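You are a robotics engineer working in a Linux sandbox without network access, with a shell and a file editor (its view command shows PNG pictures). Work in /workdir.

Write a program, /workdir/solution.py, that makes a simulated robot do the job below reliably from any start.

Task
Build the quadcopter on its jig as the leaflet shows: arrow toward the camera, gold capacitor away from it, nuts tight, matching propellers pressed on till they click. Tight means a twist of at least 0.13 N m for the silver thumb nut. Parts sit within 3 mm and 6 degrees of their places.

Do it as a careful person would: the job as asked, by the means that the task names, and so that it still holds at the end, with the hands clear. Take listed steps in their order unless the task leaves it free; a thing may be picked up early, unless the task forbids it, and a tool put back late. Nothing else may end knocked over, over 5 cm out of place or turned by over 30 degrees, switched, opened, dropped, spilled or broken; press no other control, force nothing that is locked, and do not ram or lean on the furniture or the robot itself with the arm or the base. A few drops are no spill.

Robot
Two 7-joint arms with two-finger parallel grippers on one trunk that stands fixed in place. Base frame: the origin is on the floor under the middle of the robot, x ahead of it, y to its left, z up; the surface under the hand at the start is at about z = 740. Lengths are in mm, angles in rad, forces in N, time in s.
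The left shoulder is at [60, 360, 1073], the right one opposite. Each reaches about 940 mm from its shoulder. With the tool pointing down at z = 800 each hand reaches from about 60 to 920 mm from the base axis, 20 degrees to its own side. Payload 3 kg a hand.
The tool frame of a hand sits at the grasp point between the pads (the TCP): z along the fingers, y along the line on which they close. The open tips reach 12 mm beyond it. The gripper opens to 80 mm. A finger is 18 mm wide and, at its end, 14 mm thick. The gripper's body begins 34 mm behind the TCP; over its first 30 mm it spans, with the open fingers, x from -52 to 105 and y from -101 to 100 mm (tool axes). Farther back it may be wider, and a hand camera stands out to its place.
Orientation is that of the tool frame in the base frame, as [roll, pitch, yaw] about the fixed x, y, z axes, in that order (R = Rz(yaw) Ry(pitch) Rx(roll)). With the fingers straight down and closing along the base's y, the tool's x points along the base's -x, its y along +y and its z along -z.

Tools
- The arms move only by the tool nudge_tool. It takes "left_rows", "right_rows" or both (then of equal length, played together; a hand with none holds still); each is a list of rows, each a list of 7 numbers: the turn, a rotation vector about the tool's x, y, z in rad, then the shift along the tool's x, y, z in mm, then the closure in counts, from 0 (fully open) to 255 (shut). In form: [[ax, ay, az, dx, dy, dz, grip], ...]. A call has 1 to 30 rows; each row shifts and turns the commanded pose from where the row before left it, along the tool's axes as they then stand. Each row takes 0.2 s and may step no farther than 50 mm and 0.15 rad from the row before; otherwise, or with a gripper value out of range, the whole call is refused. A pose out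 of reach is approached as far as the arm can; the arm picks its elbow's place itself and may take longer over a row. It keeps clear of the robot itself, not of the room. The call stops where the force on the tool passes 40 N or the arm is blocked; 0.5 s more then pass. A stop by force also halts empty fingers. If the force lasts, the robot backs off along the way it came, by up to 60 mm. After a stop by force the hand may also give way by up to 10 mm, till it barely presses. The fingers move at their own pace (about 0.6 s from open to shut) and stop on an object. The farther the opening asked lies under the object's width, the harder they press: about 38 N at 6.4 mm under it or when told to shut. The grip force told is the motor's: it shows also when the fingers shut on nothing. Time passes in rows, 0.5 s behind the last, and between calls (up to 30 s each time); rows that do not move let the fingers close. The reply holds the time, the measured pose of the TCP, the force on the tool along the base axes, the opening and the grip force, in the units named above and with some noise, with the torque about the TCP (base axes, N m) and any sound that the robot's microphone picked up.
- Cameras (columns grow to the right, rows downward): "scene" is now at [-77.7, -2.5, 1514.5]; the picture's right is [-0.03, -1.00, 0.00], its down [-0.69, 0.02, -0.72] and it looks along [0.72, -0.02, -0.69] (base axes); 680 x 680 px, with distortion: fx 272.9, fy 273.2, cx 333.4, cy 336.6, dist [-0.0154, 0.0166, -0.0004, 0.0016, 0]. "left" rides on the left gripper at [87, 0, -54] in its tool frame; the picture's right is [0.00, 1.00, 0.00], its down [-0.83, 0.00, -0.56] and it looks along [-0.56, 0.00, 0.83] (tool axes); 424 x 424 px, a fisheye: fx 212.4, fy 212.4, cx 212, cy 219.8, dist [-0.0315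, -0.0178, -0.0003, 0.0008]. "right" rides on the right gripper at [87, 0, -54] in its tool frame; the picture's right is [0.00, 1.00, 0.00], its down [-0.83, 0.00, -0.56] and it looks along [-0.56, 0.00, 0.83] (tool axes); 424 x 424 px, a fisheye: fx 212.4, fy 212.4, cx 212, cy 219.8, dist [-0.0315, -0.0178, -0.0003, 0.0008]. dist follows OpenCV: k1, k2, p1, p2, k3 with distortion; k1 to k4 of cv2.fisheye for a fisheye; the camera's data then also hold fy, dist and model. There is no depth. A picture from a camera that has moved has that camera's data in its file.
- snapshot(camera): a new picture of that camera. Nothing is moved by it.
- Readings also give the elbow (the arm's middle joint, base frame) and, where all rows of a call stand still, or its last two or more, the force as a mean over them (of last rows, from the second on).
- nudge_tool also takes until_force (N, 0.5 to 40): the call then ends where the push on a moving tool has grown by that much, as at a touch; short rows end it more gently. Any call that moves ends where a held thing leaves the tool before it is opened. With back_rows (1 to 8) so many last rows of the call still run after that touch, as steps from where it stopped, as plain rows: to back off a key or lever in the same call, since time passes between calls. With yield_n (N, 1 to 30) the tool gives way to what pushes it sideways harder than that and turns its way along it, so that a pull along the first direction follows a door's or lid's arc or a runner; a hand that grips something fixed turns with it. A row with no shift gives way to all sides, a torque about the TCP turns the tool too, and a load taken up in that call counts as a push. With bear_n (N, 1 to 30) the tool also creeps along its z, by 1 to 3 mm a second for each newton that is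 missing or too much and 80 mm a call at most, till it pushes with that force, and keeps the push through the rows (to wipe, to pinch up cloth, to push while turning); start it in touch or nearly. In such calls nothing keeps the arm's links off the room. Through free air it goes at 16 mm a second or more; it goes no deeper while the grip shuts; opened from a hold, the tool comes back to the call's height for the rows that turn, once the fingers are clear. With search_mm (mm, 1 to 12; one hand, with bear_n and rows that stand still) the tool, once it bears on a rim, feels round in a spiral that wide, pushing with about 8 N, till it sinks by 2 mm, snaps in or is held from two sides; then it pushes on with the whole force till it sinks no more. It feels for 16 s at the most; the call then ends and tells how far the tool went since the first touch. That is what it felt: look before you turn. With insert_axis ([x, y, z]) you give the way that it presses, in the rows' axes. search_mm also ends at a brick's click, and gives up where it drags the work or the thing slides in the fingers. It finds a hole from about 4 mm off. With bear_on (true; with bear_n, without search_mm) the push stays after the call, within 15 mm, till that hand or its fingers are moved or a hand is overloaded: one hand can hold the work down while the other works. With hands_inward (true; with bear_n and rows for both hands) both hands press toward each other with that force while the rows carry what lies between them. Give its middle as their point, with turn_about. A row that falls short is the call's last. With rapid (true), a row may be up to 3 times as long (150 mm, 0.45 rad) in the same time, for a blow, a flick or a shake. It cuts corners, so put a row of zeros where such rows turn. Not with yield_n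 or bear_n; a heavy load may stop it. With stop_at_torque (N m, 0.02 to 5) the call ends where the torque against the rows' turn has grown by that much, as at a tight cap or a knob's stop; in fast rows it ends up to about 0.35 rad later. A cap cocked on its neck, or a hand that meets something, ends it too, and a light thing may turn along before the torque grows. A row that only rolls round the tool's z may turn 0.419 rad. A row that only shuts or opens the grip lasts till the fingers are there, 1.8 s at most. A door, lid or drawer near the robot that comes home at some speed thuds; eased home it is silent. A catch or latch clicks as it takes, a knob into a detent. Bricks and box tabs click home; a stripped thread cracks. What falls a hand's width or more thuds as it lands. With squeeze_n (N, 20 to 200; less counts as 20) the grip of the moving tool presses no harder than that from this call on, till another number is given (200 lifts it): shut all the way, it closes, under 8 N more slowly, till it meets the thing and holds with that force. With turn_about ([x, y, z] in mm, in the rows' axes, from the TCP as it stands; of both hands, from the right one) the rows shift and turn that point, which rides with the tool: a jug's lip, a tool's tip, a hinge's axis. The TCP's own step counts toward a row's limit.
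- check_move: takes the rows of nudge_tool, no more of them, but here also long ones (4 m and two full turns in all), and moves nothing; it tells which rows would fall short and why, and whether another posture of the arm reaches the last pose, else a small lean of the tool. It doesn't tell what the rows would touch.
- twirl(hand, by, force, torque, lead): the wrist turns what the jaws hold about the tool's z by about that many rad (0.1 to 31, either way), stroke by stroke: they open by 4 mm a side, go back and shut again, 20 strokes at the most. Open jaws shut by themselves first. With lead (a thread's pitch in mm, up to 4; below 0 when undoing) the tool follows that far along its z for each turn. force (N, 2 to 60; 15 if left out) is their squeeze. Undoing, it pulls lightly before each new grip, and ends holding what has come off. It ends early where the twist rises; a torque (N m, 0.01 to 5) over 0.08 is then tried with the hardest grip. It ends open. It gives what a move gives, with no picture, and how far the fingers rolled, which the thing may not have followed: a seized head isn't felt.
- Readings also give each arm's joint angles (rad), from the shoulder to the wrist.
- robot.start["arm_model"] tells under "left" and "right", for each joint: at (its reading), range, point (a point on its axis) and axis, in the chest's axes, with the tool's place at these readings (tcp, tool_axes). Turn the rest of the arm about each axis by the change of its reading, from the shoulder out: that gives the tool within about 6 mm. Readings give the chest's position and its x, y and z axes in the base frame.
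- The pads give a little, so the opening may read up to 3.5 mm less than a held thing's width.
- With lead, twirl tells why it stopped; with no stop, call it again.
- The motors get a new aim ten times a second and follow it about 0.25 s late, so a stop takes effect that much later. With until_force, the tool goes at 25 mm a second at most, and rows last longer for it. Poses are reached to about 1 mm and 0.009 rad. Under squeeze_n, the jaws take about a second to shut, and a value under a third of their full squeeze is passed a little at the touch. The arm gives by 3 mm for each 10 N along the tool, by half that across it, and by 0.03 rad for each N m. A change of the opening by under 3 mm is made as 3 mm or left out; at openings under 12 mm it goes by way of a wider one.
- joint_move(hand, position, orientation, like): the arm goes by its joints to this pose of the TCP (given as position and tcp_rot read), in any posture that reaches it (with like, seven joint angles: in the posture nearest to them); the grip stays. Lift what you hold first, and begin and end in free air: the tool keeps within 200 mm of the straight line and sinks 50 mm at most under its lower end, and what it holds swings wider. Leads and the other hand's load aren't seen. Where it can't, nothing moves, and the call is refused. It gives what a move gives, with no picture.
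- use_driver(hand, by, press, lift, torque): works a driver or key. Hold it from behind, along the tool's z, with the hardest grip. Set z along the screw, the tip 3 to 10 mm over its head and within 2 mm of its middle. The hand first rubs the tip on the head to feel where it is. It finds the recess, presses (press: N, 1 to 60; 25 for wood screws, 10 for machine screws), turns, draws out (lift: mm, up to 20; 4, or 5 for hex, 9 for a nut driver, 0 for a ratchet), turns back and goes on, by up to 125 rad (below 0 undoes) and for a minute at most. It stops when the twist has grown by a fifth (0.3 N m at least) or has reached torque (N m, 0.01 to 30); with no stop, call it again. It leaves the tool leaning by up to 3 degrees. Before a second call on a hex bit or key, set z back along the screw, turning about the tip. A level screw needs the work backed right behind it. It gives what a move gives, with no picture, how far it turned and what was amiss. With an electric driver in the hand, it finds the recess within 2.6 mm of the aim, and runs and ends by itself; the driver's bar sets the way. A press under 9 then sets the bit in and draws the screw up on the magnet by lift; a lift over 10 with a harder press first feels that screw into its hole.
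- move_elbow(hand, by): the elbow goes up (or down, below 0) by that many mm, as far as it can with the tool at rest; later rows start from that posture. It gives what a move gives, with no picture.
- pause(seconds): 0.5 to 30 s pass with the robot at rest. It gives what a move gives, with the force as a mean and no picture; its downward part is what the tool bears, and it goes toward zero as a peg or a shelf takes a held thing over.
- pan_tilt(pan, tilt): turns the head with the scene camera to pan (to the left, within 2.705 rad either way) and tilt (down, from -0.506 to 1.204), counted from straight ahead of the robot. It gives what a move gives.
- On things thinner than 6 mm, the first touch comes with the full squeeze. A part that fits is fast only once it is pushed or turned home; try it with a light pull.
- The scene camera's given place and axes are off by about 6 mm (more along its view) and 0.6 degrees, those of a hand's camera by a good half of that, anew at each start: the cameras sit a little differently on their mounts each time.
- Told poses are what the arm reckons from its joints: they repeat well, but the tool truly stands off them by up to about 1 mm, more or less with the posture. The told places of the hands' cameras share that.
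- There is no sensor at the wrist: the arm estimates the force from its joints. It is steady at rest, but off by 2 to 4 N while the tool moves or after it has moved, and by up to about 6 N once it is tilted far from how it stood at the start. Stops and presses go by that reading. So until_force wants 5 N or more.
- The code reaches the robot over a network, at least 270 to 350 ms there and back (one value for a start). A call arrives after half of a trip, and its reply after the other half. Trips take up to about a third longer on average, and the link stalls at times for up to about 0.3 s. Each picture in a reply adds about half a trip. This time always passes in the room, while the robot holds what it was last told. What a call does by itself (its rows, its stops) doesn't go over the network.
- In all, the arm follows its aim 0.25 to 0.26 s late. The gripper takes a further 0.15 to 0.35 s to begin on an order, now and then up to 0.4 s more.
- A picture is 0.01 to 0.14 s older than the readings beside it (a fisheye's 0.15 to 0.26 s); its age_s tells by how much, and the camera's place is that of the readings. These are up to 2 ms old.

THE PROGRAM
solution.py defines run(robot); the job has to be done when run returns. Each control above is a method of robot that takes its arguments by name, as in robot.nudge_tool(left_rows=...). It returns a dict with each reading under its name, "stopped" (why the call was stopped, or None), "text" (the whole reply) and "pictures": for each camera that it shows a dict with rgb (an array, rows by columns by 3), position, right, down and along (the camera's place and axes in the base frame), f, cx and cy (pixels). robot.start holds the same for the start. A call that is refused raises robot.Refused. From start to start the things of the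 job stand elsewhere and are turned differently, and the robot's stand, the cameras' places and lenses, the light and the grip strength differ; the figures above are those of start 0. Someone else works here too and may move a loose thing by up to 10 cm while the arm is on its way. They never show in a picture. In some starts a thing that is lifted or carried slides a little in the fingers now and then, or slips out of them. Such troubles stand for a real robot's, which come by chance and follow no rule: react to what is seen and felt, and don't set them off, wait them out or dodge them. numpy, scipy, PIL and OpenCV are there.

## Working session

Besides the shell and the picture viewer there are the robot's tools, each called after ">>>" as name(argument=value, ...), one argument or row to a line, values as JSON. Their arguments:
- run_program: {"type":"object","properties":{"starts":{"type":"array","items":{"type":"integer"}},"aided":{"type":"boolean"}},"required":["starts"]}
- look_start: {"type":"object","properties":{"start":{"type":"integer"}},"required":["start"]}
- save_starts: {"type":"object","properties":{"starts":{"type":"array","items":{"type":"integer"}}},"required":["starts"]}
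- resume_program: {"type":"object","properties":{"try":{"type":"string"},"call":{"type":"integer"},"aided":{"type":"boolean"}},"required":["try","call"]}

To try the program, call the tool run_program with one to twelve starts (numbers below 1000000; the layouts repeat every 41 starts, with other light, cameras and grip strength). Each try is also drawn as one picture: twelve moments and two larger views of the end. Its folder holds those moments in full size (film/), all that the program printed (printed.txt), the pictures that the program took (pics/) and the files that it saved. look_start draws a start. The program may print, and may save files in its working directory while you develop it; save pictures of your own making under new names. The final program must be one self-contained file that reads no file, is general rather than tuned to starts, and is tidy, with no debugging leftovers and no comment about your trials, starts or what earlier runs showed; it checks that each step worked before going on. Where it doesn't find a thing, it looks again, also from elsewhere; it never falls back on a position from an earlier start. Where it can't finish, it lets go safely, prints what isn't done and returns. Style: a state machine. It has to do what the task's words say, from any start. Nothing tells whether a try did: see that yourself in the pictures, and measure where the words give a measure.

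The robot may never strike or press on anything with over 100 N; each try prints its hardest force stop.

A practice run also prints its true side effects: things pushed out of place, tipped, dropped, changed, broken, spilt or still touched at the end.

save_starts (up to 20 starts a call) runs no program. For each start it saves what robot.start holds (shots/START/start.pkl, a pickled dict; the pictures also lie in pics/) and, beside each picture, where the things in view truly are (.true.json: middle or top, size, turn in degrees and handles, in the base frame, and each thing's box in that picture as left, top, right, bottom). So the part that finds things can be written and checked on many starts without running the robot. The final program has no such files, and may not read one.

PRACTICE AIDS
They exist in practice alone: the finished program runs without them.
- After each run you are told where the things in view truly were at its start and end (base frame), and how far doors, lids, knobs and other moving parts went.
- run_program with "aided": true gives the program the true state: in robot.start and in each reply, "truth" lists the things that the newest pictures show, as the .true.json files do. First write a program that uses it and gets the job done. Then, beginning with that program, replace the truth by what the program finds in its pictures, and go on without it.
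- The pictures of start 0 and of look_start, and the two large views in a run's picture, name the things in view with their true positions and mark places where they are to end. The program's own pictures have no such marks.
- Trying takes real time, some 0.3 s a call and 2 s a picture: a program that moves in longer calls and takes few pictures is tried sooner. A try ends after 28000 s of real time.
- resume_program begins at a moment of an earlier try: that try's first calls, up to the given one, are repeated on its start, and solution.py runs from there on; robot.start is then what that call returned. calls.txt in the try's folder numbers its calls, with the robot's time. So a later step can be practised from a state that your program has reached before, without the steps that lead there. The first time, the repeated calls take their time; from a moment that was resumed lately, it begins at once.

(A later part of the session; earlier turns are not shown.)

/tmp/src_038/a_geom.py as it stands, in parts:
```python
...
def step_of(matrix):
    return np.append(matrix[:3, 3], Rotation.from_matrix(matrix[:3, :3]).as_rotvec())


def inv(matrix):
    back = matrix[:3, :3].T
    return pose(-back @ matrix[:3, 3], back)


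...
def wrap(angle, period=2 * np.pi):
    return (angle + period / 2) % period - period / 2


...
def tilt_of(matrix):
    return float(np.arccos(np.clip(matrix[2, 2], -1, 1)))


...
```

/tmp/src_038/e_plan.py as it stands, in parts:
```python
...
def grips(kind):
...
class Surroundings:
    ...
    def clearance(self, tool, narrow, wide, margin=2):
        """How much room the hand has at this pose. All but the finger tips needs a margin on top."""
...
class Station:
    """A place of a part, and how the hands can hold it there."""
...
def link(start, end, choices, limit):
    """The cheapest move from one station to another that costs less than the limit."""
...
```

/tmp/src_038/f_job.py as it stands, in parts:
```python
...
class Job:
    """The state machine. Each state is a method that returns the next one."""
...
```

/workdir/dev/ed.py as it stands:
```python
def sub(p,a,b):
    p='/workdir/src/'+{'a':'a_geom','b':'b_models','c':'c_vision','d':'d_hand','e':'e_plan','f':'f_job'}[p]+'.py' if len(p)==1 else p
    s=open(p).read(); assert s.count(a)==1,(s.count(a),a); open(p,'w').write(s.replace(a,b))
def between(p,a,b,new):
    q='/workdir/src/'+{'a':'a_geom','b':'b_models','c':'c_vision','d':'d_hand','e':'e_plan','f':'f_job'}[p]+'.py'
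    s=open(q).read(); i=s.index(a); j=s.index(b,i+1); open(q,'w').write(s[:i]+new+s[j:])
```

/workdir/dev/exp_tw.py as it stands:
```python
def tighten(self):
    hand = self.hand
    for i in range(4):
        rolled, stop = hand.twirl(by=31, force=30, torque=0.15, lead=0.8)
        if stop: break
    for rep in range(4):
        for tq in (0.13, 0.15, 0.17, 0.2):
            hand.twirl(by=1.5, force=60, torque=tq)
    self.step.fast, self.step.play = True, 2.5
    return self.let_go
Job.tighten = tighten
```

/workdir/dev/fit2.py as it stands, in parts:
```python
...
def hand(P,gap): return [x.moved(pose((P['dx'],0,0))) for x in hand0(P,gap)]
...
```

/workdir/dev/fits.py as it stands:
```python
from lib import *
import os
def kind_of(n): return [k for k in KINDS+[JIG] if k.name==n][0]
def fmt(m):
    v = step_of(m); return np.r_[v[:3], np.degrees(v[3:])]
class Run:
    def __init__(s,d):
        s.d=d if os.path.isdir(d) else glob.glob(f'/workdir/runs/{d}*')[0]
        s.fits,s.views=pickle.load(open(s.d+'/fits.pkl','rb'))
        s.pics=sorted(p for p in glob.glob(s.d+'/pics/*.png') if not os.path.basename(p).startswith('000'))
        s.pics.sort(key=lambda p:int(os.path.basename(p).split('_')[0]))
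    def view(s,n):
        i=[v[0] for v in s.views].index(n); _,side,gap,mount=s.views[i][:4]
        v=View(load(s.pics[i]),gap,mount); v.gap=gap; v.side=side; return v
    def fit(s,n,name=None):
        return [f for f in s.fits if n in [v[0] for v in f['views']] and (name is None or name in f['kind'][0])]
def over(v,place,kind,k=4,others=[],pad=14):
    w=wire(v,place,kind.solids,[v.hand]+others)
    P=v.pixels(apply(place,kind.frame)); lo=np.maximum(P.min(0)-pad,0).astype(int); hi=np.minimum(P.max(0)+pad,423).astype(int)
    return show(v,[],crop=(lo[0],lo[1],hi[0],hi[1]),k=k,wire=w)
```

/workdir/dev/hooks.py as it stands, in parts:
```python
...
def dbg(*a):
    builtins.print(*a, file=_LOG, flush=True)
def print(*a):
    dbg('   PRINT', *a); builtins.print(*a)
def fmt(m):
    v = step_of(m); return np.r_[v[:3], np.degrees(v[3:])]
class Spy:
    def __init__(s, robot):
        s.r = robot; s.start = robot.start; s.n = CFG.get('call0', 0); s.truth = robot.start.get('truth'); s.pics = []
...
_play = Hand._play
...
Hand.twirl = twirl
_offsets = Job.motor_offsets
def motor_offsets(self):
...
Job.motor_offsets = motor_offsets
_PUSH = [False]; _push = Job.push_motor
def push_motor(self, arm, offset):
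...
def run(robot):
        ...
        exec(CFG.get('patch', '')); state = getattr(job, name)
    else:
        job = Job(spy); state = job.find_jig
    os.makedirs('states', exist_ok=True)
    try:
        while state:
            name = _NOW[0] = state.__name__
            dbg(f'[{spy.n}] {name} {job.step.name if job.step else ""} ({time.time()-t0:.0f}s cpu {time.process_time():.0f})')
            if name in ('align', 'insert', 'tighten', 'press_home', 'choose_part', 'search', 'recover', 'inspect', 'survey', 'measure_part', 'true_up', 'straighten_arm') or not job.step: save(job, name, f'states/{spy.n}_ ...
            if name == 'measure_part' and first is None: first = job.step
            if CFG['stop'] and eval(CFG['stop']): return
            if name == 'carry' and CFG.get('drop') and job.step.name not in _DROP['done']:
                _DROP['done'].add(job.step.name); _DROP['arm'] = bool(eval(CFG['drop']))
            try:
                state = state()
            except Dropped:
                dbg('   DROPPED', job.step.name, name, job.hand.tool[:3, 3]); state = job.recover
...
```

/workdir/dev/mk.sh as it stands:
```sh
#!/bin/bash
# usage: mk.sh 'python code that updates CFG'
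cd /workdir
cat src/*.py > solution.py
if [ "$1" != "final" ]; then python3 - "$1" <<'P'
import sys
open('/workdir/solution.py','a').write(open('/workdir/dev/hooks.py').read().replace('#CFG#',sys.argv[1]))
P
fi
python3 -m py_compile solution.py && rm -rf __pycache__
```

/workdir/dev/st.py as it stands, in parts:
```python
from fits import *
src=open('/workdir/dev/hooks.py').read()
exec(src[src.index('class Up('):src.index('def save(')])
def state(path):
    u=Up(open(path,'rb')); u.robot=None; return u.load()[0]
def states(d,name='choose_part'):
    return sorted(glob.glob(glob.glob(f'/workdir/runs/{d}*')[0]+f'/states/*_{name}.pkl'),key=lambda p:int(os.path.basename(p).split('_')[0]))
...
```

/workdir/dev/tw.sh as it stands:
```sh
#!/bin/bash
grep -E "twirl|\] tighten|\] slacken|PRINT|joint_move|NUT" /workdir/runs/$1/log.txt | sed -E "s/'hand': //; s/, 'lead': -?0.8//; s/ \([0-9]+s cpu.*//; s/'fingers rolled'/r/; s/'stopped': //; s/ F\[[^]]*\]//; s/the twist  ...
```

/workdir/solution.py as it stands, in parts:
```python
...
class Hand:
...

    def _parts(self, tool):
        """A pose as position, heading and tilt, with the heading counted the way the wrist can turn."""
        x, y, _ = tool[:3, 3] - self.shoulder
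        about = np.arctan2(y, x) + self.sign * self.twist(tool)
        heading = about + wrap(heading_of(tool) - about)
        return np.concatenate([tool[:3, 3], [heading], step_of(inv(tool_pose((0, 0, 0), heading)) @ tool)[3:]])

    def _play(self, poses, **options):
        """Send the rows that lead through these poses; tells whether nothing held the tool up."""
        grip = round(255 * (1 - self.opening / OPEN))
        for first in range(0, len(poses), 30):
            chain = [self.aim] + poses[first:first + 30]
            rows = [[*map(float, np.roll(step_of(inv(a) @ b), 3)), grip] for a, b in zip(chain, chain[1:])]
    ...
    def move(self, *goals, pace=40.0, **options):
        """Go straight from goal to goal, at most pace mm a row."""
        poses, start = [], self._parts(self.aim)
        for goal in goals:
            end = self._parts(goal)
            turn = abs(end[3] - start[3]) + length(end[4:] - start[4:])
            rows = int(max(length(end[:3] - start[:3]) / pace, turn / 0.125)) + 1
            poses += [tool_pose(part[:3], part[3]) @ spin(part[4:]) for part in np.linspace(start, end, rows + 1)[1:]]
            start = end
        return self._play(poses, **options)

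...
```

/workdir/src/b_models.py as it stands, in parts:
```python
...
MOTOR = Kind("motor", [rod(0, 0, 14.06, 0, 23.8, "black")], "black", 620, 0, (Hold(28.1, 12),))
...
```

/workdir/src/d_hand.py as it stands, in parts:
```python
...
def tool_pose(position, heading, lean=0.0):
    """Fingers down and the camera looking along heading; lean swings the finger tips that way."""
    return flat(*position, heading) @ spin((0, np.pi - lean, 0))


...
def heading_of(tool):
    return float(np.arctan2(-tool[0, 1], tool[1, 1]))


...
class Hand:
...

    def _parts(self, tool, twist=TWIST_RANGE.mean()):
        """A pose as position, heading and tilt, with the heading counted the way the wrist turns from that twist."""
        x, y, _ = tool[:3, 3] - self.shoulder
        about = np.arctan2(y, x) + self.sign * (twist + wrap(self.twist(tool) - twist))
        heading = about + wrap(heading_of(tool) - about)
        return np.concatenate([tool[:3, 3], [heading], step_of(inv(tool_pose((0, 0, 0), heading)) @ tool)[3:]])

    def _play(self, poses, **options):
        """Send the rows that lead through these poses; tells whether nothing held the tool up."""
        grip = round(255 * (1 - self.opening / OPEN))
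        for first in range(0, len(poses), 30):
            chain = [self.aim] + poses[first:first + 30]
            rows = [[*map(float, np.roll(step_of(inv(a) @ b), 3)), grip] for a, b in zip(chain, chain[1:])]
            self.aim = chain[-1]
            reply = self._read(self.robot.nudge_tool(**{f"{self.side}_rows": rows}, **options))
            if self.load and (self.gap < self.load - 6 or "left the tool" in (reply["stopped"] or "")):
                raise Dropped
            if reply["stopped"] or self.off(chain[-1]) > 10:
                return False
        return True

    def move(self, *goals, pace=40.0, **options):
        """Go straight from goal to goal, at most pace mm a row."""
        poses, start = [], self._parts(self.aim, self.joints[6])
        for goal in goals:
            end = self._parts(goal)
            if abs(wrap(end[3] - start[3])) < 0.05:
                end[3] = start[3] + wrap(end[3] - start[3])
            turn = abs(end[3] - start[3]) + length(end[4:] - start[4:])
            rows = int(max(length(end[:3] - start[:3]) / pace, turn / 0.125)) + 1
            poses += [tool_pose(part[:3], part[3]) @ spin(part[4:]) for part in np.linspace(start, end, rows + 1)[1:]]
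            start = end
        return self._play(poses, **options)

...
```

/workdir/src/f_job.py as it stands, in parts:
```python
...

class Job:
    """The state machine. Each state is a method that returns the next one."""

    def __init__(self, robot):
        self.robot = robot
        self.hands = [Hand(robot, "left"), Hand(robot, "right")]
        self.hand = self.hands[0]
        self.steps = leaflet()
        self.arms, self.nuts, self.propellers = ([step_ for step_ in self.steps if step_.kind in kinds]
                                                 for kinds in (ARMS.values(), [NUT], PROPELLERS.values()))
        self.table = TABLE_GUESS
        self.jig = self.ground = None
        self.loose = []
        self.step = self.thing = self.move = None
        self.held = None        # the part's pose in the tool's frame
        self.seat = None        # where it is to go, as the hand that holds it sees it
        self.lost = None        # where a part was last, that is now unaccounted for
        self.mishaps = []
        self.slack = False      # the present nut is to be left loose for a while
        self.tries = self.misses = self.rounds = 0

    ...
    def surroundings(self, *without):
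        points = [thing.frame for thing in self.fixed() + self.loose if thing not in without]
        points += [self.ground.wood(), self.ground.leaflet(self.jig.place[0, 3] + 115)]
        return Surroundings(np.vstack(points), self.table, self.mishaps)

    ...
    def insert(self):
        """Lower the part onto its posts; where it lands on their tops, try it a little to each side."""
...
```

```bash
cd /workdir; cat > /tmp/e2.py <<'P'
import sys; sys.path.insert(0,'dev')
from ed import *
between('d','    def _parts(self, tool, twist','    def _play(','''    def _parts(self, tool):
        """A pose as position, heading and tilt, with the heading counted the way the wrist can turn."""
        x, y, _ = tool[:3, 3] - self.shoulder
        twist = self.twist(tool)
        if abs(wrap(twist - self.twist(self.aim))) < 0.3:
            # Turning a nut can leave the wrist wound beyond its usual range.
            twist = self.joints[6] + wrap(twist - self.joints[6])
        about = np.arctan2(y, x) + self.sign * twist
        heading = about + wrap(heading_of(tool) - about)
        return np.concatenate([tool[:3, 3], [heading], step_of(inv(tool_pose((0, 0, 0), heading)) @ tool)[3:]])

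''')
sub('d','''        poses, start = [], self._parts(self.aim, self.joints[6])
        for goal in goals:
            end = self._parts(goal)
            if abs(wrap(end[3] - start[3])) < 0.05:
                end[3] = start[3] + wrap(end[3] - start[3])
''','''        poses, start = [], self._parts(self.aim)
        for goal in goals:
            end = self._parts(goal)
''')
between('/workdir/dev/hooks.py' and 'f','class Job','class Job' and '    def __init__(self, robot)','''class Job:
    """The state machine. Each state is a method that returns the next one."""

''')
s=open('dev/hooks.py').read()
i=s.index('_offsets = Job.motor_offsets'); j=s.index('_PUSH = [False]')
s=s[:i]+'''_over = Job.look_over
def look_over(self):
    out = _over(self)
    off = lambda base, steps: np.array([(inv(base @ (s.base or s).seat) @ s.part.place)[1, 3] for s in steps if s.part])
    dbg('   OFFSETS frame', off(out, self.arms), 'jig', off(self.jig.place, self.arms), 'props', off(self.jig.place, self.propellers[-1:] + self.propellers[:-1]), 'slack', self.slack, 'round', self.rounds)
    dbg('   PROPS', [tuple(fmt(s.part.place)[[0, 1, 2, 5]].round(1)) for s in self.propellers if s.part])
    if self.robot.truth: dbg('   TRUTH', [(t['name'], t['centre'][:2], t['yaw']) for t in self.robot.truth if 'arm' in t['name'] or 'prop' in t['name']])
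    return out
Job.look_over = look_over
'''+s[j:]
s=s.replace("'true_up', 'straighten_arm')","'true_up', 'straighten_arm', 'centre_frame')")
open('dev/hooks.py','w').write(s)
P
python3 /tmp/e2.py; diff -r src /tmp/src_038 | head -220; cat dev/st.py | head -30; ls runs/038_start19/states | sort -n | tail -5
```

```text
diff -r src/b_models.py /tmp/src_038/b_models.py
28d27
< THREAD, THREAD_PITCH = 12 * np.pi, 0.8
247d245
<     thread: float = 0           # by how much a nut has yet to be turned down
264,265c262
<         nuts.append(on_jig(f"{corner} nut", NUT, flat(sx * BOLT, sy * BOLT, arm_top + 33.5),
<                            play=6.5, fast=False, thread=THREAD))
---
>         nuts.append(on_jig(f"{corner} nut", NUT, flat(sx * BOLT, sy * BOLT, arm_top + 33.5), play=6.5, fast=False))
diff -r src/d_hand.py /tmp/src_038/d_hand.py
76,80c76
<         twist = self.twist(tool)
<         if abs(wrap(twist - self.twist(self.aim))) < 0.3:
<             # Turning a nut can leave the wrist wound beyond its usual range.
<             twist = self.joints[6] + wrap(twist - self.joints[6])
<         about = np.arctan2(y, x) + self.sign * twist
---
>         about = np.arctan2(y, x) + self.sign * self.twist(tool)
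diff -r src/f_job.py /tmp/src_038/f_job.py
6c6,7
< RUNNING, SNUG, FIRM = 0.15, 0.2, 0.35           # N m
---
> SNUG, FIRM = 0.2, 0.35          # N m
> THREAD_PITCH = 0.8
25,26c26,27
<         self.arms, self.nuts, self.propellers = ([step_ for step_ in self.steps if step_.kind in kinds]
<                                                  for kinds in (ARMS.values(), [NUT], PROPELLERS.values()))
---
>         self.arms, self.nuts = ([step_ for step_ in self.steps if step_.kind in kinds]
>                                 for kinds in (ARMS.values(), [NUT]))
231c232
<         return self.take_stock if self.step else self.centre_frame
---
>         return self.step and self.take_stock
299,300c300
<         rough = climb(views, kind, [thing.place], self.table - 1, sway)
<         place, agreed = pinpoint(views, kind, rough, self.scene(), sway)
---
>         place, agreed = pinpoint(views, kind, climb(views, kind, [thing.place], self.table - 1, sway), self.scene(), sway)
452,468c452,462
<         """Run the nut down its thread with a light grip; it is tight once it resists a short stroke with a hard one."""
<         hand, step_, resisted, strokes = self.hand, self.step, False, 0
<         while strokes < 8:
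<             hard = resisted or step_.thread < 1
<             if hard:
<                 rolled, resisted = hand.twirl(by=1.5, force=60, torque=SNUG)
<             else:
<                 rolled, resisted = hand.twirl(by=min(step_.thread, 31), force=30, torque=RUNNING, lead=THREAD_PITCH)
<             if hard and resisted and rolled < 1:
<                 hand.twirl(by=1.2, force=60, torque=FIRM)
<                 step_.fast, step_.play, step_.thread = True, 2.5, 0
<                 return self.let_go
<             if rolled < 0.1 and not resisted:
<                 break
<             step_.thread -= rolled
<             strokes += hard
<         return self.retry("the nut doesn't get tight", self.let_go)
---
>         """Turn the nut till it has resisted twice in a row, then give it a last stroke with the hardest grip."""
>         hand, total, stops = self.hand, 0, 0
>         while total < 70 and stops < 2:
>             rolled, resisted = hand.twirl(by=5 if stops else 31, force=30, torque=SNUG, lead=THREAD_PITCH)
>             total += max(rolled, 3)
>             stops = (stops * (rolled < 1) + 1) * resisted
>         if stops < 2:
>             return self.retry("the nut doesn't get tight", self.let_go)
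>         hand.twirl(by=1.2, force=60, torque=FIRM)
>         self.step.fast, self.step.play = True, 2.5
>         return self.let_go
489,490c483,484
<     def look_over(self):
<         """Bring the places of the motor arms and the propellers up to date; tells how the frame lies in its jig."""
---
>     def motor_offsets(self):
>         """How far the motors stand aside: of their places on the frame, and of their places on the jig."""
492,493c486,487
<         for part in [step_.part for step_ in self.arms + self.propellers if step_.part]:
<             place, agreed = refine(views, part.place, part.kind.solids, self.scene(part),
---
>         for arm in self.arms:
>             place, agreed = refine(views, arm.part.place, arm.kind.solids, self.scene(arm.part),
495,502c489,493
<             part.place = place if agreed > AGREED else part.place
<         return refine(views, self.jig.place, FRAME, self.scene(self.jig) + [(self.jig.place, STAND)],
<                       [0.5, 0.5, 0.5, 0.001, 0.001, 0.02])[0]
< 
<     def motor_offsets(self):
<         """How far the motors stand aside of their places on the frame."""
<         frame = self.look_over()
<         return np.array([(inv(frame @ arm.seat) @ arm.part.place)[1, 3] for arm in self.arms])
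---
>             arm.part.place = place if agreed > AGREED else arm.part.place
>         frame, _ = refine(views, self.jig.place, FRAME, self.scene(self.jig) + [(self.jig.place, STAND)],
>                           [0.5, 0.5, 0.5, 0.001, 0.001, 0.02])
>         return np.array([[(inv(base @ arm.seat) @ arm.part.place)[1, 3] for arm in self.arms]
>                          for base in (frame, self.jig.place)])
531c522
<         offsets = np.abs(self.motor_offsets())
---
>         offsets = np.abs(self.motor_offsets()[0])
533,536c524
<         if offsets.max() > 2 and self.rounds <= 5:
<             return self.rework(self.nuts[offsets.argmax()])
<         self.step = None
<         return self.next_step
---
>         return self.rework(self.nuts[offsets.argmax()]) if offsets.max() > 2 and self.rounds <= 5 else self.centre_frame
541c529
<             offset = self.motor_offsets()[corner]
---
>             offset = self.motor_offsets()[0, corner]
548,554c536,541
<         """Nuts and propellers leave the frame turned as far as the jig lets it: push it back to the middle."""
<         for _ in range(4):
<             self.look_over()
<             offsets = [(inv(self.jig.place @ step_.base.seat) @ step_.part.place)[1, 3] for step_ in self.propellers]
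<             askew = (max(offsets) + min(offsets)) / 2
<             if abs(askew) < 0.6 or np.abs(offsets).max() < 2:
<                 return None
---
>         """The nuts also leave the frame turned as far as the jig lets it."""
>         for _ in range(3):
>             offsets = self.motor_offsets()[1]
>             askew = (offsets.max() + offsets.min()) / 2
>             if abs(askew) < 0.8:
>                 break
556,557c543,544
<         print("The frame may still be turned in its jig.")
<         return None
---
>         self.step = None
>         return self.next_step
from fits import *
src=open('/workdir/dev/hooks.py').read()
exec(src[src.index('class Up('):src.index('def save(')])
def state(path):
    u=Up(open(path,'rb')); u.robot=None; return u.load()[0]
def states(d,name='choose_part'):
    return sorted(glob.glob(glob.glob(f'/workdir/runs/{d}*')[0]+f'/states/*_{name}.pkl'),key=lambda p:int(os.path.basename(p).split('_')[0]))
def gmap(job,extra=()):
    g=job.ground; im=np.dstack([g.shares['wood'],g.shares['paper'],g.shares['table']]); im=cv2.resize((im*200).astype(np.uint8),None,fx=2,fy=2,interpolation=0)
    for pts,col in [(job.obstacles()[::3],(255,255,255))]+list(extra):
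        c=((pts[:,:2]-g.points[0,0,:2])/2.5+1).astype(int); ok=(c>=0).all(1)&(c<im.shape[:2]).all(1); c=c[ok&(pts[:,2]>752)] if col==(255,255,255) else c[ok]; im[c[:,0],c[:,1]]=col
    return im[::-1,::-1]
657_align.pkl
664_insert.pkl
665_press_home.pkl
677_inspect.pkl
678_choose_part.pkl
```

```bash
cd /workdir; export OMP_NUM_THREADS=1; dev/mk.sh final; head -20 dev/fits.py; cat > dev/t_pm.py <<'P'
from st import *
for s in (14,17,19,22,25,26):
    job=state(states(f'038_start{s}')[-1])
    last=[t for t in job.loose if 'prop' in t.kind.name][0]; job.steps[-1].part=last; job.loose.remove(last)
    print(s,[tuple(step_of(p.part.place)[:3].round(1)) for p in job.steps[-4:]], len(job.loose))
    for a in job.arms:
        arm=a.part
        station = Station(MOTOR, arm.place, job.surroundings(arm))
        move = link(station, station, [(hand, grip) for grip in grips(MOTOR) for hand in job.hands], 90)
        if move: print('  ',a.name, move.hand.side, round(move.cost,1), 'head',round(np.degrees(heading_of(move.pick))), 'tilt',round(180-np.degrees(tilt_of(move.pick))), 'open',move.grip.opening, 'room',round(station.surroundings.clearance(move.pick,move.grip.width,move.grip.opening),1))
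        else: print('  ',a.name,None)
P
cd dev; python3 t_pm.py
```

```text
from lib import *
import os
def kind_of(n): return [k for k in KINDS+[JIG] if k.name==n][0]
def fmt(m):
    v = step_of(m); return np.r_[v[:3], np.degrees(v[3:])]
class Run:
    def __init__(s,d):
        s.d=d if os.path.isdir(d) else glob.glob(f'/workdir/runs/{d}*')[0]
        s.fits,s.views=pickle.load(open(s.d+'/fits.pkl','rb'))
        s.pics=sorted(p for p in glob.glob(s.d+'/pics/*.png') if not os.path.basename(p).startswith('000'))
        s.pics.sort(key=lambda p:int(os.path.basename(p).split('_')[0]))
    def view(s,n):
        i=[v[0] for v in s.views].index(n); _,side,gap,mount=s.views[i][:4]
        v=View(load(s.pics[i]),gap,mount); v.gap=gap; v.side=side; return v
    def fit(s,n,name=None):
        return [f for f in s.fits if n in [v[0] for v in f['views']] and (name is None or name in f['kind'][0])]
def over(v,place,kind,k=4,others=[],pad=14):
    w=wire(v,place,kind.solids,[v.hand]+others)
    P=v.pixels(apply(place,kind.frame)); lo=np.maximum(P.min(0)-pad,0).astype(int); hi=np.minimum(P.max(0)+pad,423).astype(int)
    return show(v,[],crop=(lo[0],lo[1],hi[0],hi[1]),k=k,wire=w)
14 [(np.float64(838.2), np.float64(-87.8), np.float64(786.4)), (np.float64(660.4), np.float64(-87.3), np.float64(786.0)), (np.float64(663.6), np.float64(90.2), np.float64(786.4)), (np.float64(839.4), np.float64(86.6), np.float64(785.8))] 0
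   far left motor arm left 15.4 head 29 tilt 16 open 41.1 room 1.2
   far right motor arm right 20.4 head 151 tilt 12 open 41.1 room 2.9
   near right motor arm right 2.1 head 44 tilt 0 open 41.1 room 3.2
   near left motor arm left 2.1 head -47 tilt 0 open 41.1 room 3.3
17 [(np.float64(838.3), np.float64(-87.8), np.float64(786.3)), (np.float64(661.1), np.float64(-88.1), np.float64(786.7)), (np.float64(660.1), np.float64(87.6), np.float64(785.9)), (np.float64(836.7), np.float64(88.9), np.float64(784.8))] 0
   far left motor arm left 18.1 head 30 tilt 12 open 41.1 room 2.9
   far right motor arm right 13.5 head -29 tilt 16 open 41.1 room 1.5
   near right motor arm right 2.0 head 45 tilt 0 open 41.1 room 3.4
   near left motor arm left 2.7 head -30 tilt 0 open 41.1 room 2.5
19 [(np.float64(839.5), np.float64(-87.8), np.float64(787.3)), (np.float64(662.7), np.float64(-89.2), np.float64(786.0)), (np.float64(662.9), np.float64(89.9), np.float64(786.5)), (np.float64(837.6), np.float64(88.6), np.float64(785.7))] 0
   far left motor arm None
   far right motor arm right 13.4 head -29 tilt 16 open 41.1 room 1.7
   near right motor arm right 2.2 head 31 tilt 0 open 41.1 room 3.0
   near left motor arm left 2.2 head -46 tilt 0 open 41.1 room 3.2
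22 [(np.float64(839.8), np.float64(-87.6), np.float64(786.6)), (np.float64(662.2), np.float64(-88.7), np.float64(786.3)), (np.float64(660.2), np.float64(87.9), np.float64(786.3)), (np.float64(838.8), np.float64(88.3), np.float64(785.9))] 0
   far left motor arm left 25.3 head 29 tilt 12 open 41.1 room 1.0
   far right motor arm right 13.0 head -29 tilt 16 open 41.1 room 1.9
   near right motor arm right 2.5 head 30 tilt 0 open 41.1 room 2.7
   near left motor arm left 2.0 head -45 tilt 0 open 41.1 room 3.4
25 [(np.float64(839.6), np.float64(-85.2), np.float64(786.7)), (np.float64(661.2), np.float64(-89.8), np.float64(786.0)), (np.float64(659.5), np.float64(87.1), np.float64(786.1)), (np.float64(837.3), np.float64(88.6), np.float64(785.1))] 0
   far left motor arm left 22.2 head 31 tilt 12 open 41.1 room 1.1
   far right motor arm right 17.9 head 151 tilt 16 open 41.1 room 1.0
   near right motor arm right 2.8 head 29 tilt 0 open 41.1 room 2.4
   near left motor arm left 2.1 head -44 tilt 0 open 41.1 room 3.3
26 [(np.float64(838.4), np.float64(-89.1), np.float64(786.5)), (np.float64(658.8), np.float64(-86.0), np.float64(785.8)), (np.float64(663.3), np.float64(90.7), np.float64(785.8)), (np.float64(838.8), np.float64(87.4), np.float64(784.8))] 0
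   far left motor arm left 16.8 head -151 tilt 16 open 41.1 room 1.2
   far right motor arm right 15.0 head 151 tilt 16 open 41.1 room 1.3
   near right motor arm right 2.8 head 44 tilt 0 open 41.1 room 2.5
   near left motor arm left 2.4 head -46 tilt 0 open 41.1 room 3.0
```

```bash
cd /workdir; dev/mk.sh "CFG.update(auto=['038_start23'], state='tighten', pushlog=True, patch='job.propellers=job.steps[-4:]\nfor n in job.nuts: n.thread = 0 if n.fast else THREAD\nfor _ in range(4): job.step.thread -= job.hand.twirl(by=1.5, force=60, torque=SNUG)[0]')"; tail -c 300 solution.py; grep -n "^CFG" solution.py
```

```text
 not None: dbg('   part vs seat', fmt(inv(job.thing.kind.like(job.seat, job.hand.tool @ job.held)) @ job.hand.tool @ job.held), 'held', fmt(job.held @ job.move.grip.tool))
        dbg(f'[{spy.n}] finish')
        job.finish()
    finally:
        pickle.dump((_FITS, _VIEWS), open('fits.pkl', 'wb'))
1846:CFG = dict(stop=None, resume=None, skip=[], only=None)
1847:CFG.update(auto=['038_start23'], state='tighten', pushlog=True, patch='job.propellers=job.steps[-4:]\nfor n in job.nuts: n.thread = 0 if n.fast else THREAD\nfor _ in range(4): job.step.thread -= job.hand.twirl(by=1.5, force=60, torque=SNUG)[0]')
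```

>>> resume_program(
  try="038_start23",
  call=463,
  aided=true,
)

```text
start 23: the program ran to its end; ended at 3229 s after 725 calls; force stops 0; side effects: none; picture: runs/040_start23/film.png
truly, at the start (base frame, mm): orange motor arm middle [638.0, 373.0, 778.0], turned 3.0 degrees; green motor arm middle [642.0, 314.0, 778.0], turned 3.0 degrees; orange motor arm middle [649.0, 194.0, 778.0], turned 3.0 degrees; green motor arm middle [645.0, 254.0, 778.0], turned 3.0 degrees; speed controller middle [769.0, -280.0, 763.0], turned -90.0 degrees; flight controller middle [855.0, -279.0, 763.0], turned -90.0 degrees; top plate middle [815.0, -405.0, 765.0], turned -90.0 degrees; red sleeve middle [685.0, -265.0, 763.0], turned -90.0 degrees; red sleeve middle [685.0, -325.0, 763.0], turned -90.0 degrees; red sleeve middle [685.0, -385.0, 763.0], turned -90.0 degrees; red sleeve middle [685.0, -445.0, 763.0], turned -90.0 degrees; small orange propeller middle [879.0, 331.0, 750.0], turned 6.0 degrees; small green propeller middle [818.0, 401.0, 750.0], turned 10.0 degrees; small orange propeller middle [816.0, 262.0, 750.0], turned -4.0 degrees; small green propeller middle [801.0, 209.0, 750.0], turned -8.0 degrees; silver thumb nut middle [620.0, -265.0, 755.0], turned -180.0 degrees
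truly, at the end (base frame, mm): orange motor arm middle [697.0, 54.0, 780.0], turned 135.0 degrees; green motor arm middle [696.0, -54.0, 780.0], turned -136.0 degrees; orange motor arm middle [804.0, -53.0, 780.0], turned -44.0 degrees; green motor arm middle [804.0, 53.0, 780.0], turned 44.0 degrees; speed controller middle [754.0, 0.0, 774.0], turned -91.0 degrees; flight controller middle [750.0, 0.0, 783.0], turned -91.0 degrees; top plate middle [750.0, 0.0, 806.0], turned -91.0 degrees; red sleeve middle [782.0, -32.0, 784.0], turned -102.0 degrees; red sleeve middle [718.0, -32.0, 784.0], turned -79.0 degrees; red sleeve middle [719.0, 32.0, 784.0], turned -94.0 degrees; small orange propeller middle [662.0, 89.0, 797.0], turned -45.0 degrees; small green propeller middle [839.0, 87.0, 797.0], turned 45.0 degrees; small orange propeller middle [839.0, -88.0, 797.0], turned -44.0 degrees; small green propeller middle [661.0, -88.0, 797.0], turned 44.0 degrees; silver thumb nut middle [782.0, 32.0, 809.0], turned 162.0 degrees; silver thumb nut middle [782.0, -32.0, 809.0], turned 148.0 degrees
The quadcopter is built.
```

```bash
cd /workdir; dev/tw.sh 040_start23 | grep -v NUT; grep -E "OFFSETS|PUSH|PROPS|TRUTH|PRINT|centre_frame" runs/040_start23/log.txt | sed 's/np.float64//g' | cut -c1-520
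```

```text
   #465 {'right', 'by': 1.5, f: 60, tq: 0.2} -> p[717.5, -31.9, 822.8] M[0.04, -0.24, 0.16] g28.8/0.0 {r: '1.501', n: '2'}
   #467 {'right', 'by': 1.5, f: 60, tq: 0.2} -> p[717.6, -31.5, 822.5] M[-0.07, -0.16, 0.17] g28.8/0.0 {r: '1.501', n: '2'}
   #469 {'right', 'by': 1.5, f: 60, tq: 0.2} -> p[717.0, -31.8, 822.1] M[0.27, -0.06, 0.16] g28.8/0.2 {r: '1.501', n: '2'}
   #471 {'right', 'by': 1.5, f: 60, tq: 0.2} -> p[717.1, -32.2, 821.8] M[0.12, -0.28, 0.04] g28.8/0.0 {r: '1.501', n: '2'}
[472] tighten near right nut
   #473 {'right', 'by': 31, f: 30, tq: 0.15} -> p[717.9, -32.5, 819.8] M[0.14, -0.29, 0.02] g29.0/0.1 {r: '15.882', n: '6'}
   #475 {'right', 'by': 15.813111843077523, f: 30, tq: 0.15} -> p[717.2, -31.9, 818.2] M[0.03, -0.16, 0.11] g29.0/0.0 {r: '15.708', n: '6'}
   #477 {'right', 'by': 1.5, f: 60, tq: 0.2} -> p[717.2, -31.9, 817.8] M[-0.09, -0.18, 0.24] g28.8/0.1 {'STOP', r: '0.314', n: '2'}
   #479 {'right', 'by': 1.2, f: 60, tq: 0.35} -> p[717.1, -32.2, 817.5] M[0.0, -0.14, 0.26] g29.0/0.0 {r: '1.204', n: '2'}
[523] tighten near left nut
   #525 {'left', 'by': 31, f: 30, tq: 0.15} -> p[718.3, 32.0, 822.2] M[-0.14, 0.21, 0.26] g29.0/0.0 {r: '19.373', n: '7'}
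   #527 {'left', 'by': 18.326111843077516, f: 30, tq: 0.15} -> p[718.2, 32.0, 820.7] M[0.05, 0.25, 0.21] g29.0/0.0 {r: '15.708', n: '6'}
   #529 {'left', 'by': 2.618111843077516, f: 30, tq: 0.15} -> p[718.6, 32.1, 820.8] M[0.13, 0.17, 0.22] g29.0/0.0 {r: '2.618', n: '3'}
   #531 {'left', 'by': 1.5, f: 60, tq: 0.2} -> p[718.8, 31.7, 820.7] M[0.15, 0.18, 0.24] g28.8/0.0 {'STOP', r: '0.192', n: '2'}
   #533 {'left', 'by': 1.2, f: 60, tq: 0.35} -> p[719.3, 32.2, 820.3] M[-0.07, 0.36, 0.22] g29.0/0.1 {r: '1.204', n: '2'}
[557] slacken far left nut
   #559 {'left', 'by': -1.5, f: 60} -> p[782.7, 33.9, 818.0] M[0.07, 0.12, 0.27] g28.8/0.0 {r: '-1.501', n: '3'}
[673] tighten far left nut
   #675 {'left', 'by': 1.5, f: 60, tq: 0.2} -> p[782.6, 32.0, 819.4] M[-0.11, 0.12, 0.21] g28.8/0.1 {'STOP', r: '1.047', n: '2'}
   #677 {'left', 'by': 1.5, f: 60, tq: 0.2} -> p[782.6, 32.1, 819.5] M[0.04, 0.17, 0.27] g28.8/0.0 {'STOP', r: '0.035', n: '2'}
   #679 {'left', 'by': 1.2, f: 60, tq: 0.35} -> p[783.2, 31.7, 819.7] M[-0.16, -0.01, 0.28] g28.8/0.1 {r: '1.204', n: '2'}
[704] slacken far right nut
   #706 {'right', 'by': -1.5, f: 60} -> p[781.3, -32.2, 819.1] M[0.11, -0.25, 0.24] g28.8/0.1 {r: '-1.501', n: '3'}
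[728] tighten far right nut
   #730 {'right', 'by': 1.5, f: 60, tq: 0.2} -> p[781.4, -33.4, 819.3] M[0.12, -0.4, 0.07] g28.8/0.0 {'STOP', r: '1.047', n: '3'}
   #732 {'right', 'by': 1.5, f: 60, tq: 0.2} -> p[781.5, -32.5, 819.2] M[0.28, -0.35, 0.08] g28.8/0.0 {'STOP', r: '0.035', n: '2'}
   #734 {'right', 'by': 1.2, f: 60, tq: 0.35} -> p[781.0, -33.9, 819.9] M[0.18, -0.37, 0.25] g28.8/0.0 {r: '1.204', n: '2'}
[761] slacken near left nut
   #763 {'left', 'by': -1.5, f: 60} -> p[718.2, 30.9, 819.6] M[0.01, 0.2, 0.23] g28.8/0.0 {r: '-1.501', n: '3'}
[876] tighten near left nut
   #878 {'left', 'by': 1.5, f: 60, tq: 0.2} -> p[720.2, 32.3, 819.5] M[-0.08, -0.05, 0.27] g28.8/0.1 {r: '1.501', n: '2'}
   #880 {'left', 'by': 1.5, f: 60, tq: 0.2} -> p[720.1, 33.2, 819.2] M[-0.04, -0.02, 0.29] g28.8/0.1 {'STOP', r: '0.367', n: '2'}
   #882 {'left', 'by': 1.2, f: 60, tq: 0.35} -> p[720.2, 32.6, 819.2] M[0.08, 0.18, 0.22] g29.0/0.1 {r: '1.204', n: '2'}
[908] slacken far right nut
   #910 {'right', 'by': -1.5, f: 60} -> p[781.7, -32.1, 818.6] M[0.35, -0.28, 0.08] g28.8/0.1 {r: '-1.501', n: '3'}
[951] tighten far right nut
   #953 {'right', 'by': 1.5, f: 60, tq: 0.2} -> p[781.1, -32.3, 818.2] M[0.09, -0.16, 0.27] g28.8/0.1 {'STOP', r: '0.995', n: '2'}
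   #955 {'right', 'by': 1.2, f: 60, tq: 0.35} -> p[780.8, -32.3, 818.3] M[0.18, -0.28, 0.15] g28.8/0.0 {r: '1.204', n: '2'}
   PRINT The quadcopter is built.
   OFFSETS frame [ 2.39  2.21 -0.13 -2.14] jig [ 0.52  1.13 -0.96 -3.75] props [] slack False round 0
   PROPS []
   TRUTH [('orange motor arm', [698.0, 55.0], 133.0), ('green motor arm', [695.0, -54.0], -136.0), ('orange motor arm', [804.0, -54.0], -44.0), ('green motor arm', [803.0, 53.0], 46.0), ('small orange propeller', [879.0, 331.0], 6.0), ('small green propeller', [818.0, 401.0], 10.0), ('small orange propeller', [816.0, 262.0], -4.0), ('small green propeller', [801.0, 209.0], -8.0)]
   OFFSETS frame [ 2.36  2.25 -0.16 -2.2 ] jig [ 3.66  4.5   2.39 -0.61] props [] slack True round 1
   PROPS []
   TRUTH [('orange motor arm', [696.0, 53.0], 134.0), ('green motor arm', [697.0, -55.0], -134.0), ('orange motor arm', [805.0, -52.0], -43.0), ('green motor arm', [802.0, 55.0], 47.0), ('small orange propeller', [879.0, 331.0], 6.0), ('small green propeller', [818.0, 401.0], 10.0), ('small orange propeller', [816.0, 262.0], -4.0), ('small green propeller', [801.0, 209.0], -8.0)]
   PUSH [836.12  90.4 ] 2.36
   OFFSETS frame [ 2.63  2.06 -0.33 -2.22] jig [ 1.45  2.48  1.   -2.49] props [] slack True round 1
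   PROPS []
   TRUTH [('orange motor arm', [698.0, 54.0], 134.0), ('green motor arm', [696.0, -55.0], -135.0), ('orange motor arm', [805.0, -53.0], -44.0), ('green motor arm', [803.0, 54.0], 47.0), ('small orange propeller', [879.0, 331.0], 6.0), ('small green propeller', [818.0, 401.0], 10.0), ('small orange propeller', [816.0, 262.0], -4.0), ('small green propeller', [801.0, 209.0], -8.0)]
   PUSH [837.7   88.85] 2.63
   OFFSETS frame [ 1.57  2.14 -0.18 -1.98] jig [-0.68  0.78 -1.23 -3.9 ] props [] slack True round 1
   PROPS []
   TRUTH [('orange motor arm', [698.0, 55.0], 133.0), ('green motor arm', [695.0, -54.0], -136.0), ('orange motor arm', [803.0, -54.0], -44.0), ('green motor arm', [804.0, 53.0], 45.0), ('small orange propeller', [879.0, 331.0], 6.0), ('small green propeller', [818.0, 401.0], 10.0), ('small orange propeller', [816.0, 262.0], -4.0), ('small green propeller', [801.0, 209.0], -8.0)]
   PUSH [839.12  87.27] 1.57
   OFFSETS frame [ 1.38  2.17 -0.18 -1.96] jig [-1.25  0.68 -1.55 -4.45] props [] slack True round 1
   PROPS []
   TRUTH [('orange motor arm', [698.0, 55.0], 133.0), ('green motor arm', [695.0, -53.0], -136.0), ('orange motor arm', [803.0, -54.0], -44.0), ('green motor arm', [804.0, 53.0], 45.0), ('small orange propeller', [879.0, 331.0], 6.0), ('small green propeller', [818.0, 401.0], 10.0), ('small orange propeller', [816.0, 262.0], -4.0), ('small green propeller', [801.0, 209.0], -8.0)]
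   PUSH [839.55  86.9 ] 1.38
   OFFSETS frame [ 0.53  2.04 -0.26 -1.79] jig [-2.24  0.55 -1.68 -4.48] props [] slack True round 1
   PROPS []
   TRUTH [('orange motor arm', [698.0, 55.0], 133.0), ('green motor arm', [695.0, -53.0], -136.0), ('orange motor arm', [803.0, -54.0], -44.0), ('green motor arm', [804.0, 53.0], 44.0), ('small orange propeller', [879.0, 331.0], 6.0), ('small green propeller', [818.0, 401.0], 10.0), ('small orange propeller', [816.0, 262.0], -4.0), ('small green propeller', [801.0, 209.0], -8.0)]
   OFFSETS frame [ 0.25  2.1  -0.19 -2.07] jig [-2.25  0.55 -1.44 -4.27] props [] slack False round 1
   PROPS []
   TRUTH [('orange motor arm', [698.0, 55.0], 133.0), ('green motor arm', [695.0, -53.0], -136.0), ('orange motor arm', [803.0, -54.0], -44.0), ('green motor arm', [804.0, 53.0], 44.0), ('small orange propeller', [879.0, 331.0], 6.0), ('small green propeller', [818.0, 401.0], 10.0), ('small orange propeller', [816.0, 262.0], -4.0), ('small green propeller', [801.0, 209.0], -8.0)]
   OFFSETS frame [-0.18  0.59 -1.02 -2.39] jig [ 0.75  0.76 -0.51 -1.11] props [] slack True round 2
   PROPS []
   TRUTH [('orange motor arm', [697.0, 54.0], 134.0), ('green motor arm', [696.0, -55.0], -135.0), ('orange motor arm', [804.0, -53.0], -43.0), ('green motor arm', [803.0, 53.0], 45.0), ('small orange propeller', [879.0, 331.0], 6.0), ('small green propeller', [818.0, 401.0], 10.0), ('small orange propeller', [816.0, 262.0], -4.0), ('small green propeller', [801.0, 209.0], -8.0)]
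   OFFSETS frame [ 0.03  1.22 -0.62 -2.51] jig [-0.93 -0.29 -2.31 -3.66] props [] slack False round 2
   PROPS []
   TRUTH [('orange motor arm', [698.0, 55.0], 133.0), ('green motor arm', [695.0, -53.0], -136.0), ('orange motor arm', [803.0, -54.0], -44.0), ('green motor arm', [804.0, 53.0], 44.0), ('small orange propeller', [879.0, 331.0], 6.0), ('small green propeller', [818.0, 401.0], 10.0), ('small orange propeller', [816.0, 262.0], -4.0), ('small green propeller', [801.0, 209.0], -8.0)]
   OFFSETS frame [ 0.11  2.31 -0.15 -2.26] jig [ 0.63  3.62  1.77 -1.13] props [] slack True round 3
   PROPS []
   TRUTH [('orange motor arm', [697.0, 53.0], 134.0), ('green motor arm', [697.0, -55.0], -134.0), ('orange motor arm', [805.0, -53.0], -43.0), ('green motor arm', [803.0, 54.0], 45.0), ('small orange propeller', [879.0, 331.0], 6.0), ('small green propeller', [818.0, 401.0], 10.0), ('small orange propeller', [816.0, 262.0], -4.0), ('small green propeller', [801.0, 209.0], -8.0)]
   PUSH [663.21  88.43] -2.26
   OFFSETS frame [ 0.37  2.25 -0.16  0.95] jig [1.57 4.4  2.35 2.5 ] props [] slack True round 3
   PROPS []
   TRUTH [('orange motor arm', [696.0, 52.0], 136.0), ('green motor arm', [697.0, -55.0], -134.0), ('orange motor arm', [805.0, -52.0], -43.0), ('green motor arm', [802.0, 54.0], 46.0), ('small orange propeller', [879.0, 331.0], 6.0), ('small green propeller', [818.0, 401.0], 10.0), ('small orange propeller', [816.0, 262.0], -4.0), ('small green propeller', [801.0, 209.0], -8.0)]
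   PUSH [660.67  85.84] 0.95
   OFFSETS frame [ 0.73  2.46 -0.01  1.24] jig [0.62 3.58 1.12 1.13] props [] slack True round 3
   PROPS []
   TRUTH [('orange motor arm', [696.0, 53.0], 136.0), ('green motor arm', [697.0, -54.0], -135.0), ('orange motor arm', [805.0, -52.0], -43.0), ('green motor arm', [803.0, 54.0], 45.0), ('small orange propeller', [879.0, 331.0], 6.0), ('small green propeller', [818.0, 401.0], 10.0), ('small orange propeller', [816.0, 262.0], -4.0), ('small green propeller', [801.0, 209.0], -8.0)]
   PUSH [661.57  86.87] 1.24
   OFFSETS frame [ 0.54  2.59 -0.04  0.9 ] jig [-0.24  3.07  0.33  0.02] props [] slack True round 3
   PROPS []
   TRUTH [('orange motor arm', [697.0, 54.0], 136.0), ('green motor arm', [696.0, -54.0], -135.0), ('orange motor arm', [805.0, -53.0], -43.0), ('green motor arm', [804.0, 54.0], 45.0), ('small orange propeller', [879.0, 331.0], 6.0), ('small green propeller', [818.0, 401.0], 10.0), ('small orange propeller', [816.0, 262.0], -4.0), ('small green propeller', [801.0, 209.0], -8.0)]
   PUSH [662.33  87.68] 0.9
   OFFSETS frame [0.19 2.68 0.01 0.58] jig [-1.58  1.64 -0.9  -1.06] props [] slack True round 3
   PROPS []
   TRUTH [('orange motor arm', [697.0, 54.0], 135.0), ('green motor arm', [696.0, -54.0], -136.0), ('orange motor arm', [804.0, -53.0], -44.0), ('green motor arm', [804.0, 53.0], 44.0), ('small orange propeller', [879.0, 331.0], 6.0), ('small green propeller', [818.0, 401.0], 10.0), ('small orange propeller', [816.0, 262.0], -4.0), ('small green propeller', [801.0, 209.0], -8.0)]
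   OFFSETS frame [ 0.64  2.32 -0.14  1.11] jig [-2.1   0.56 -1.76 -1.47] props [] slack False round 3
   PROPS []
   TRUTH [('orange motor arm', [697.0, 54.0], 135.0), ('green motor arm', [695.0, -53.0], -136.0), ('orange motor arm', [803.0, -54.0], -44.0), ('green motor arm', [804.0, 53.0], 44.0), ('small orange propeller', [879.0, 331.0], 6.0), ('small green propeller', [818.0, 401.0], 10.0), ('small orange propeller', [816.0, 262.0], -4.0), ('small green propeller', [801.0, 209.0], -8.0)]
   OFFSETS frame [ 0.24  1.41 -0.49  0.57] jig [2.72 3.41 1.64 3.17] props [] slack True round 4
   PROPS []
   TRUTH [('orange motor arm', [696.0, 52.0], 136.0), ('green motor arm', [697.0, -55.0], -134.0), ('orange motor arm', [805.0, -52.0], -43.0), ('green motor arm', [802.0, 54.0], 46.0), ('small orange propeller', [879.0, 331.0], 6.0), ('small green propeller', [818.0, 401.0], 10.0), ('small orange propeller', [816.0, 262.0], -4.0), ('small green propeller', [801.0, 209.0], -8.0)]
   PUSH [840.31 -86.03] 1.41
   OFFSETS frame [-0.23  0.69 -1.1   0.33] jig [ 0.32  0.7  -0.71  1.27] props [] slack True round 4
   PROPS []
   TRUTH [('orange motor arm', [696.0, 53.0], 135.0), ('green motor arm', [696.0, -54.0], -135.0), ('orange motor arm', [804.0, -54.0], -44.0), ('green motor arm', [803.0, 53.0], 45.0), ('small orange propeller', [879.0, 331.0], 6.0), ('small green propeller', [818.0, 401.0], 10.0), ('small orange propeller', [816.0, 262.0], -4.0), ('small green propeller', [801.0, 209.0], -8.0)]
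   OFFSETS frame [ 0.05  1.48 -0.4   0.59] jig [-1.25 -0.37 -2.29 -0.75] props [] slack False round 4
   PROPS []
   TRUTH [('orange motor arm', [697.0, 54.0], 135.0), ('green motor arm', [695.0, -53.0], -136.0), ('orange motor arm', [803.0, -54.0], -44.0), ('green motor arm', [804.0, 53.0], 44.0), ('small orange propeller', [879.0, 331.0], 6.0), ('small green propeller', [818.0, 401.0], 10.0), ('small orange propeller', [816.0, 262.0], -4.0), ('small green propeller', [801.0, 209.0], -8.0)]
[1136] centre_frame  (2073s cpu 47)
   OFFSETS frame [ 0.32  2.56 -0.08  0.74] jig [ 0.05  2.35 -0.43  0.34] props [ 0.    2.51 -0.35  0.23] slack False round 5
   PROPS [((839.8), (-86.8), (785.8), (-44.1)), ((661.3), (-88.5), (786.5), (-135.5)), ((661.7), (88.0), (786.6), (135.6)), ((838.4), (87.5), (785.9), (45.1))]
   TRUTH [('orange motor arm', [696.0, 54.0], 135.0), ('green motor arm', [696.0, -54.0], -135.0), ('orange motor arm', [804.0, -53.0], -44.0), ('green motor arm', [803.0, 54.0], 45.0), ('small orange propeller', [661.0, 88.0], -44.0), ('small green propeller', [838.0, 88.0], 45.0), ('small orange propeller', [839.0, -87.0], -44.0), ('small green propeller', [661.0, -88.0], 45.0)]
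   PUSH [661.83  87.74] 1.08
   OFFSETS frame [0.22 2.46 0.05 0.73] jig [-0.93  2.14 -0.1  -0.25] props [-0.85  2.25 -0.04 -0.22] slack False round 5
   PROPS [((839.9), (-87.3), (786.0), (-44.2)), ((661.7), (-88.5), (786.6), (-135.5)), ((662.5), (87.9), (786.7), (135.5)), ((839.0), (86.9), (785.8), (44.9))]
   TRUTH [('orange motor arm', [697.0, 54.0], 135.0), ('green motor arm', [696.0, -54.0], -135.0), ('orange motor arm', [804.0, -53.0], -44.0), ('green motor arm', [804.0, 53.0], 45.0), ('small orange propeller', [662.0, 88.0], -44.0), ('small green propeller', [839.0, 88.0], 45.0), ('small orange propeller', [840.0, -87.0], -44.0), ('small green propeller', [661.0, -88.0], 44.0)]
   PUSH [662.76  87.63] 0.7
   OFFSETS frame [ 0.31  2.56 -0.06  0.84] jig [-1.58  1.54 -0.95 -0.92] props [-1.47  1.41 -0.87 -0.82] slack False round 5
   PROPS [((839.2), (-87.8), (786.1), (-44.6)), ((661.2), (-87.9), (786.5), (-136.0)), ((662.9), (88.3), (786.8), (135.2)), ((839.5), (86.5), (785.8), (44.6))]
   TRUTH [('orange motor arm', [697.0, 54.0], 135.0), ('green motor arm', [696.0, -54.0], -136.0), ('orange motor arm', [804.0, -53.0], -44.0), ('green motor arm', [804.0, 53.0], 44.0), ('small orange propeller', [662.0, 89.0], -45.0), ('small green propeller', [839.0, 87.0], 45.0), ('small orange propeller', [839.0, -88.0], -44.0), ('small green propeller', [661.0, -88.0], 44.0)]
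   PRINT The quadcopter is built.
```

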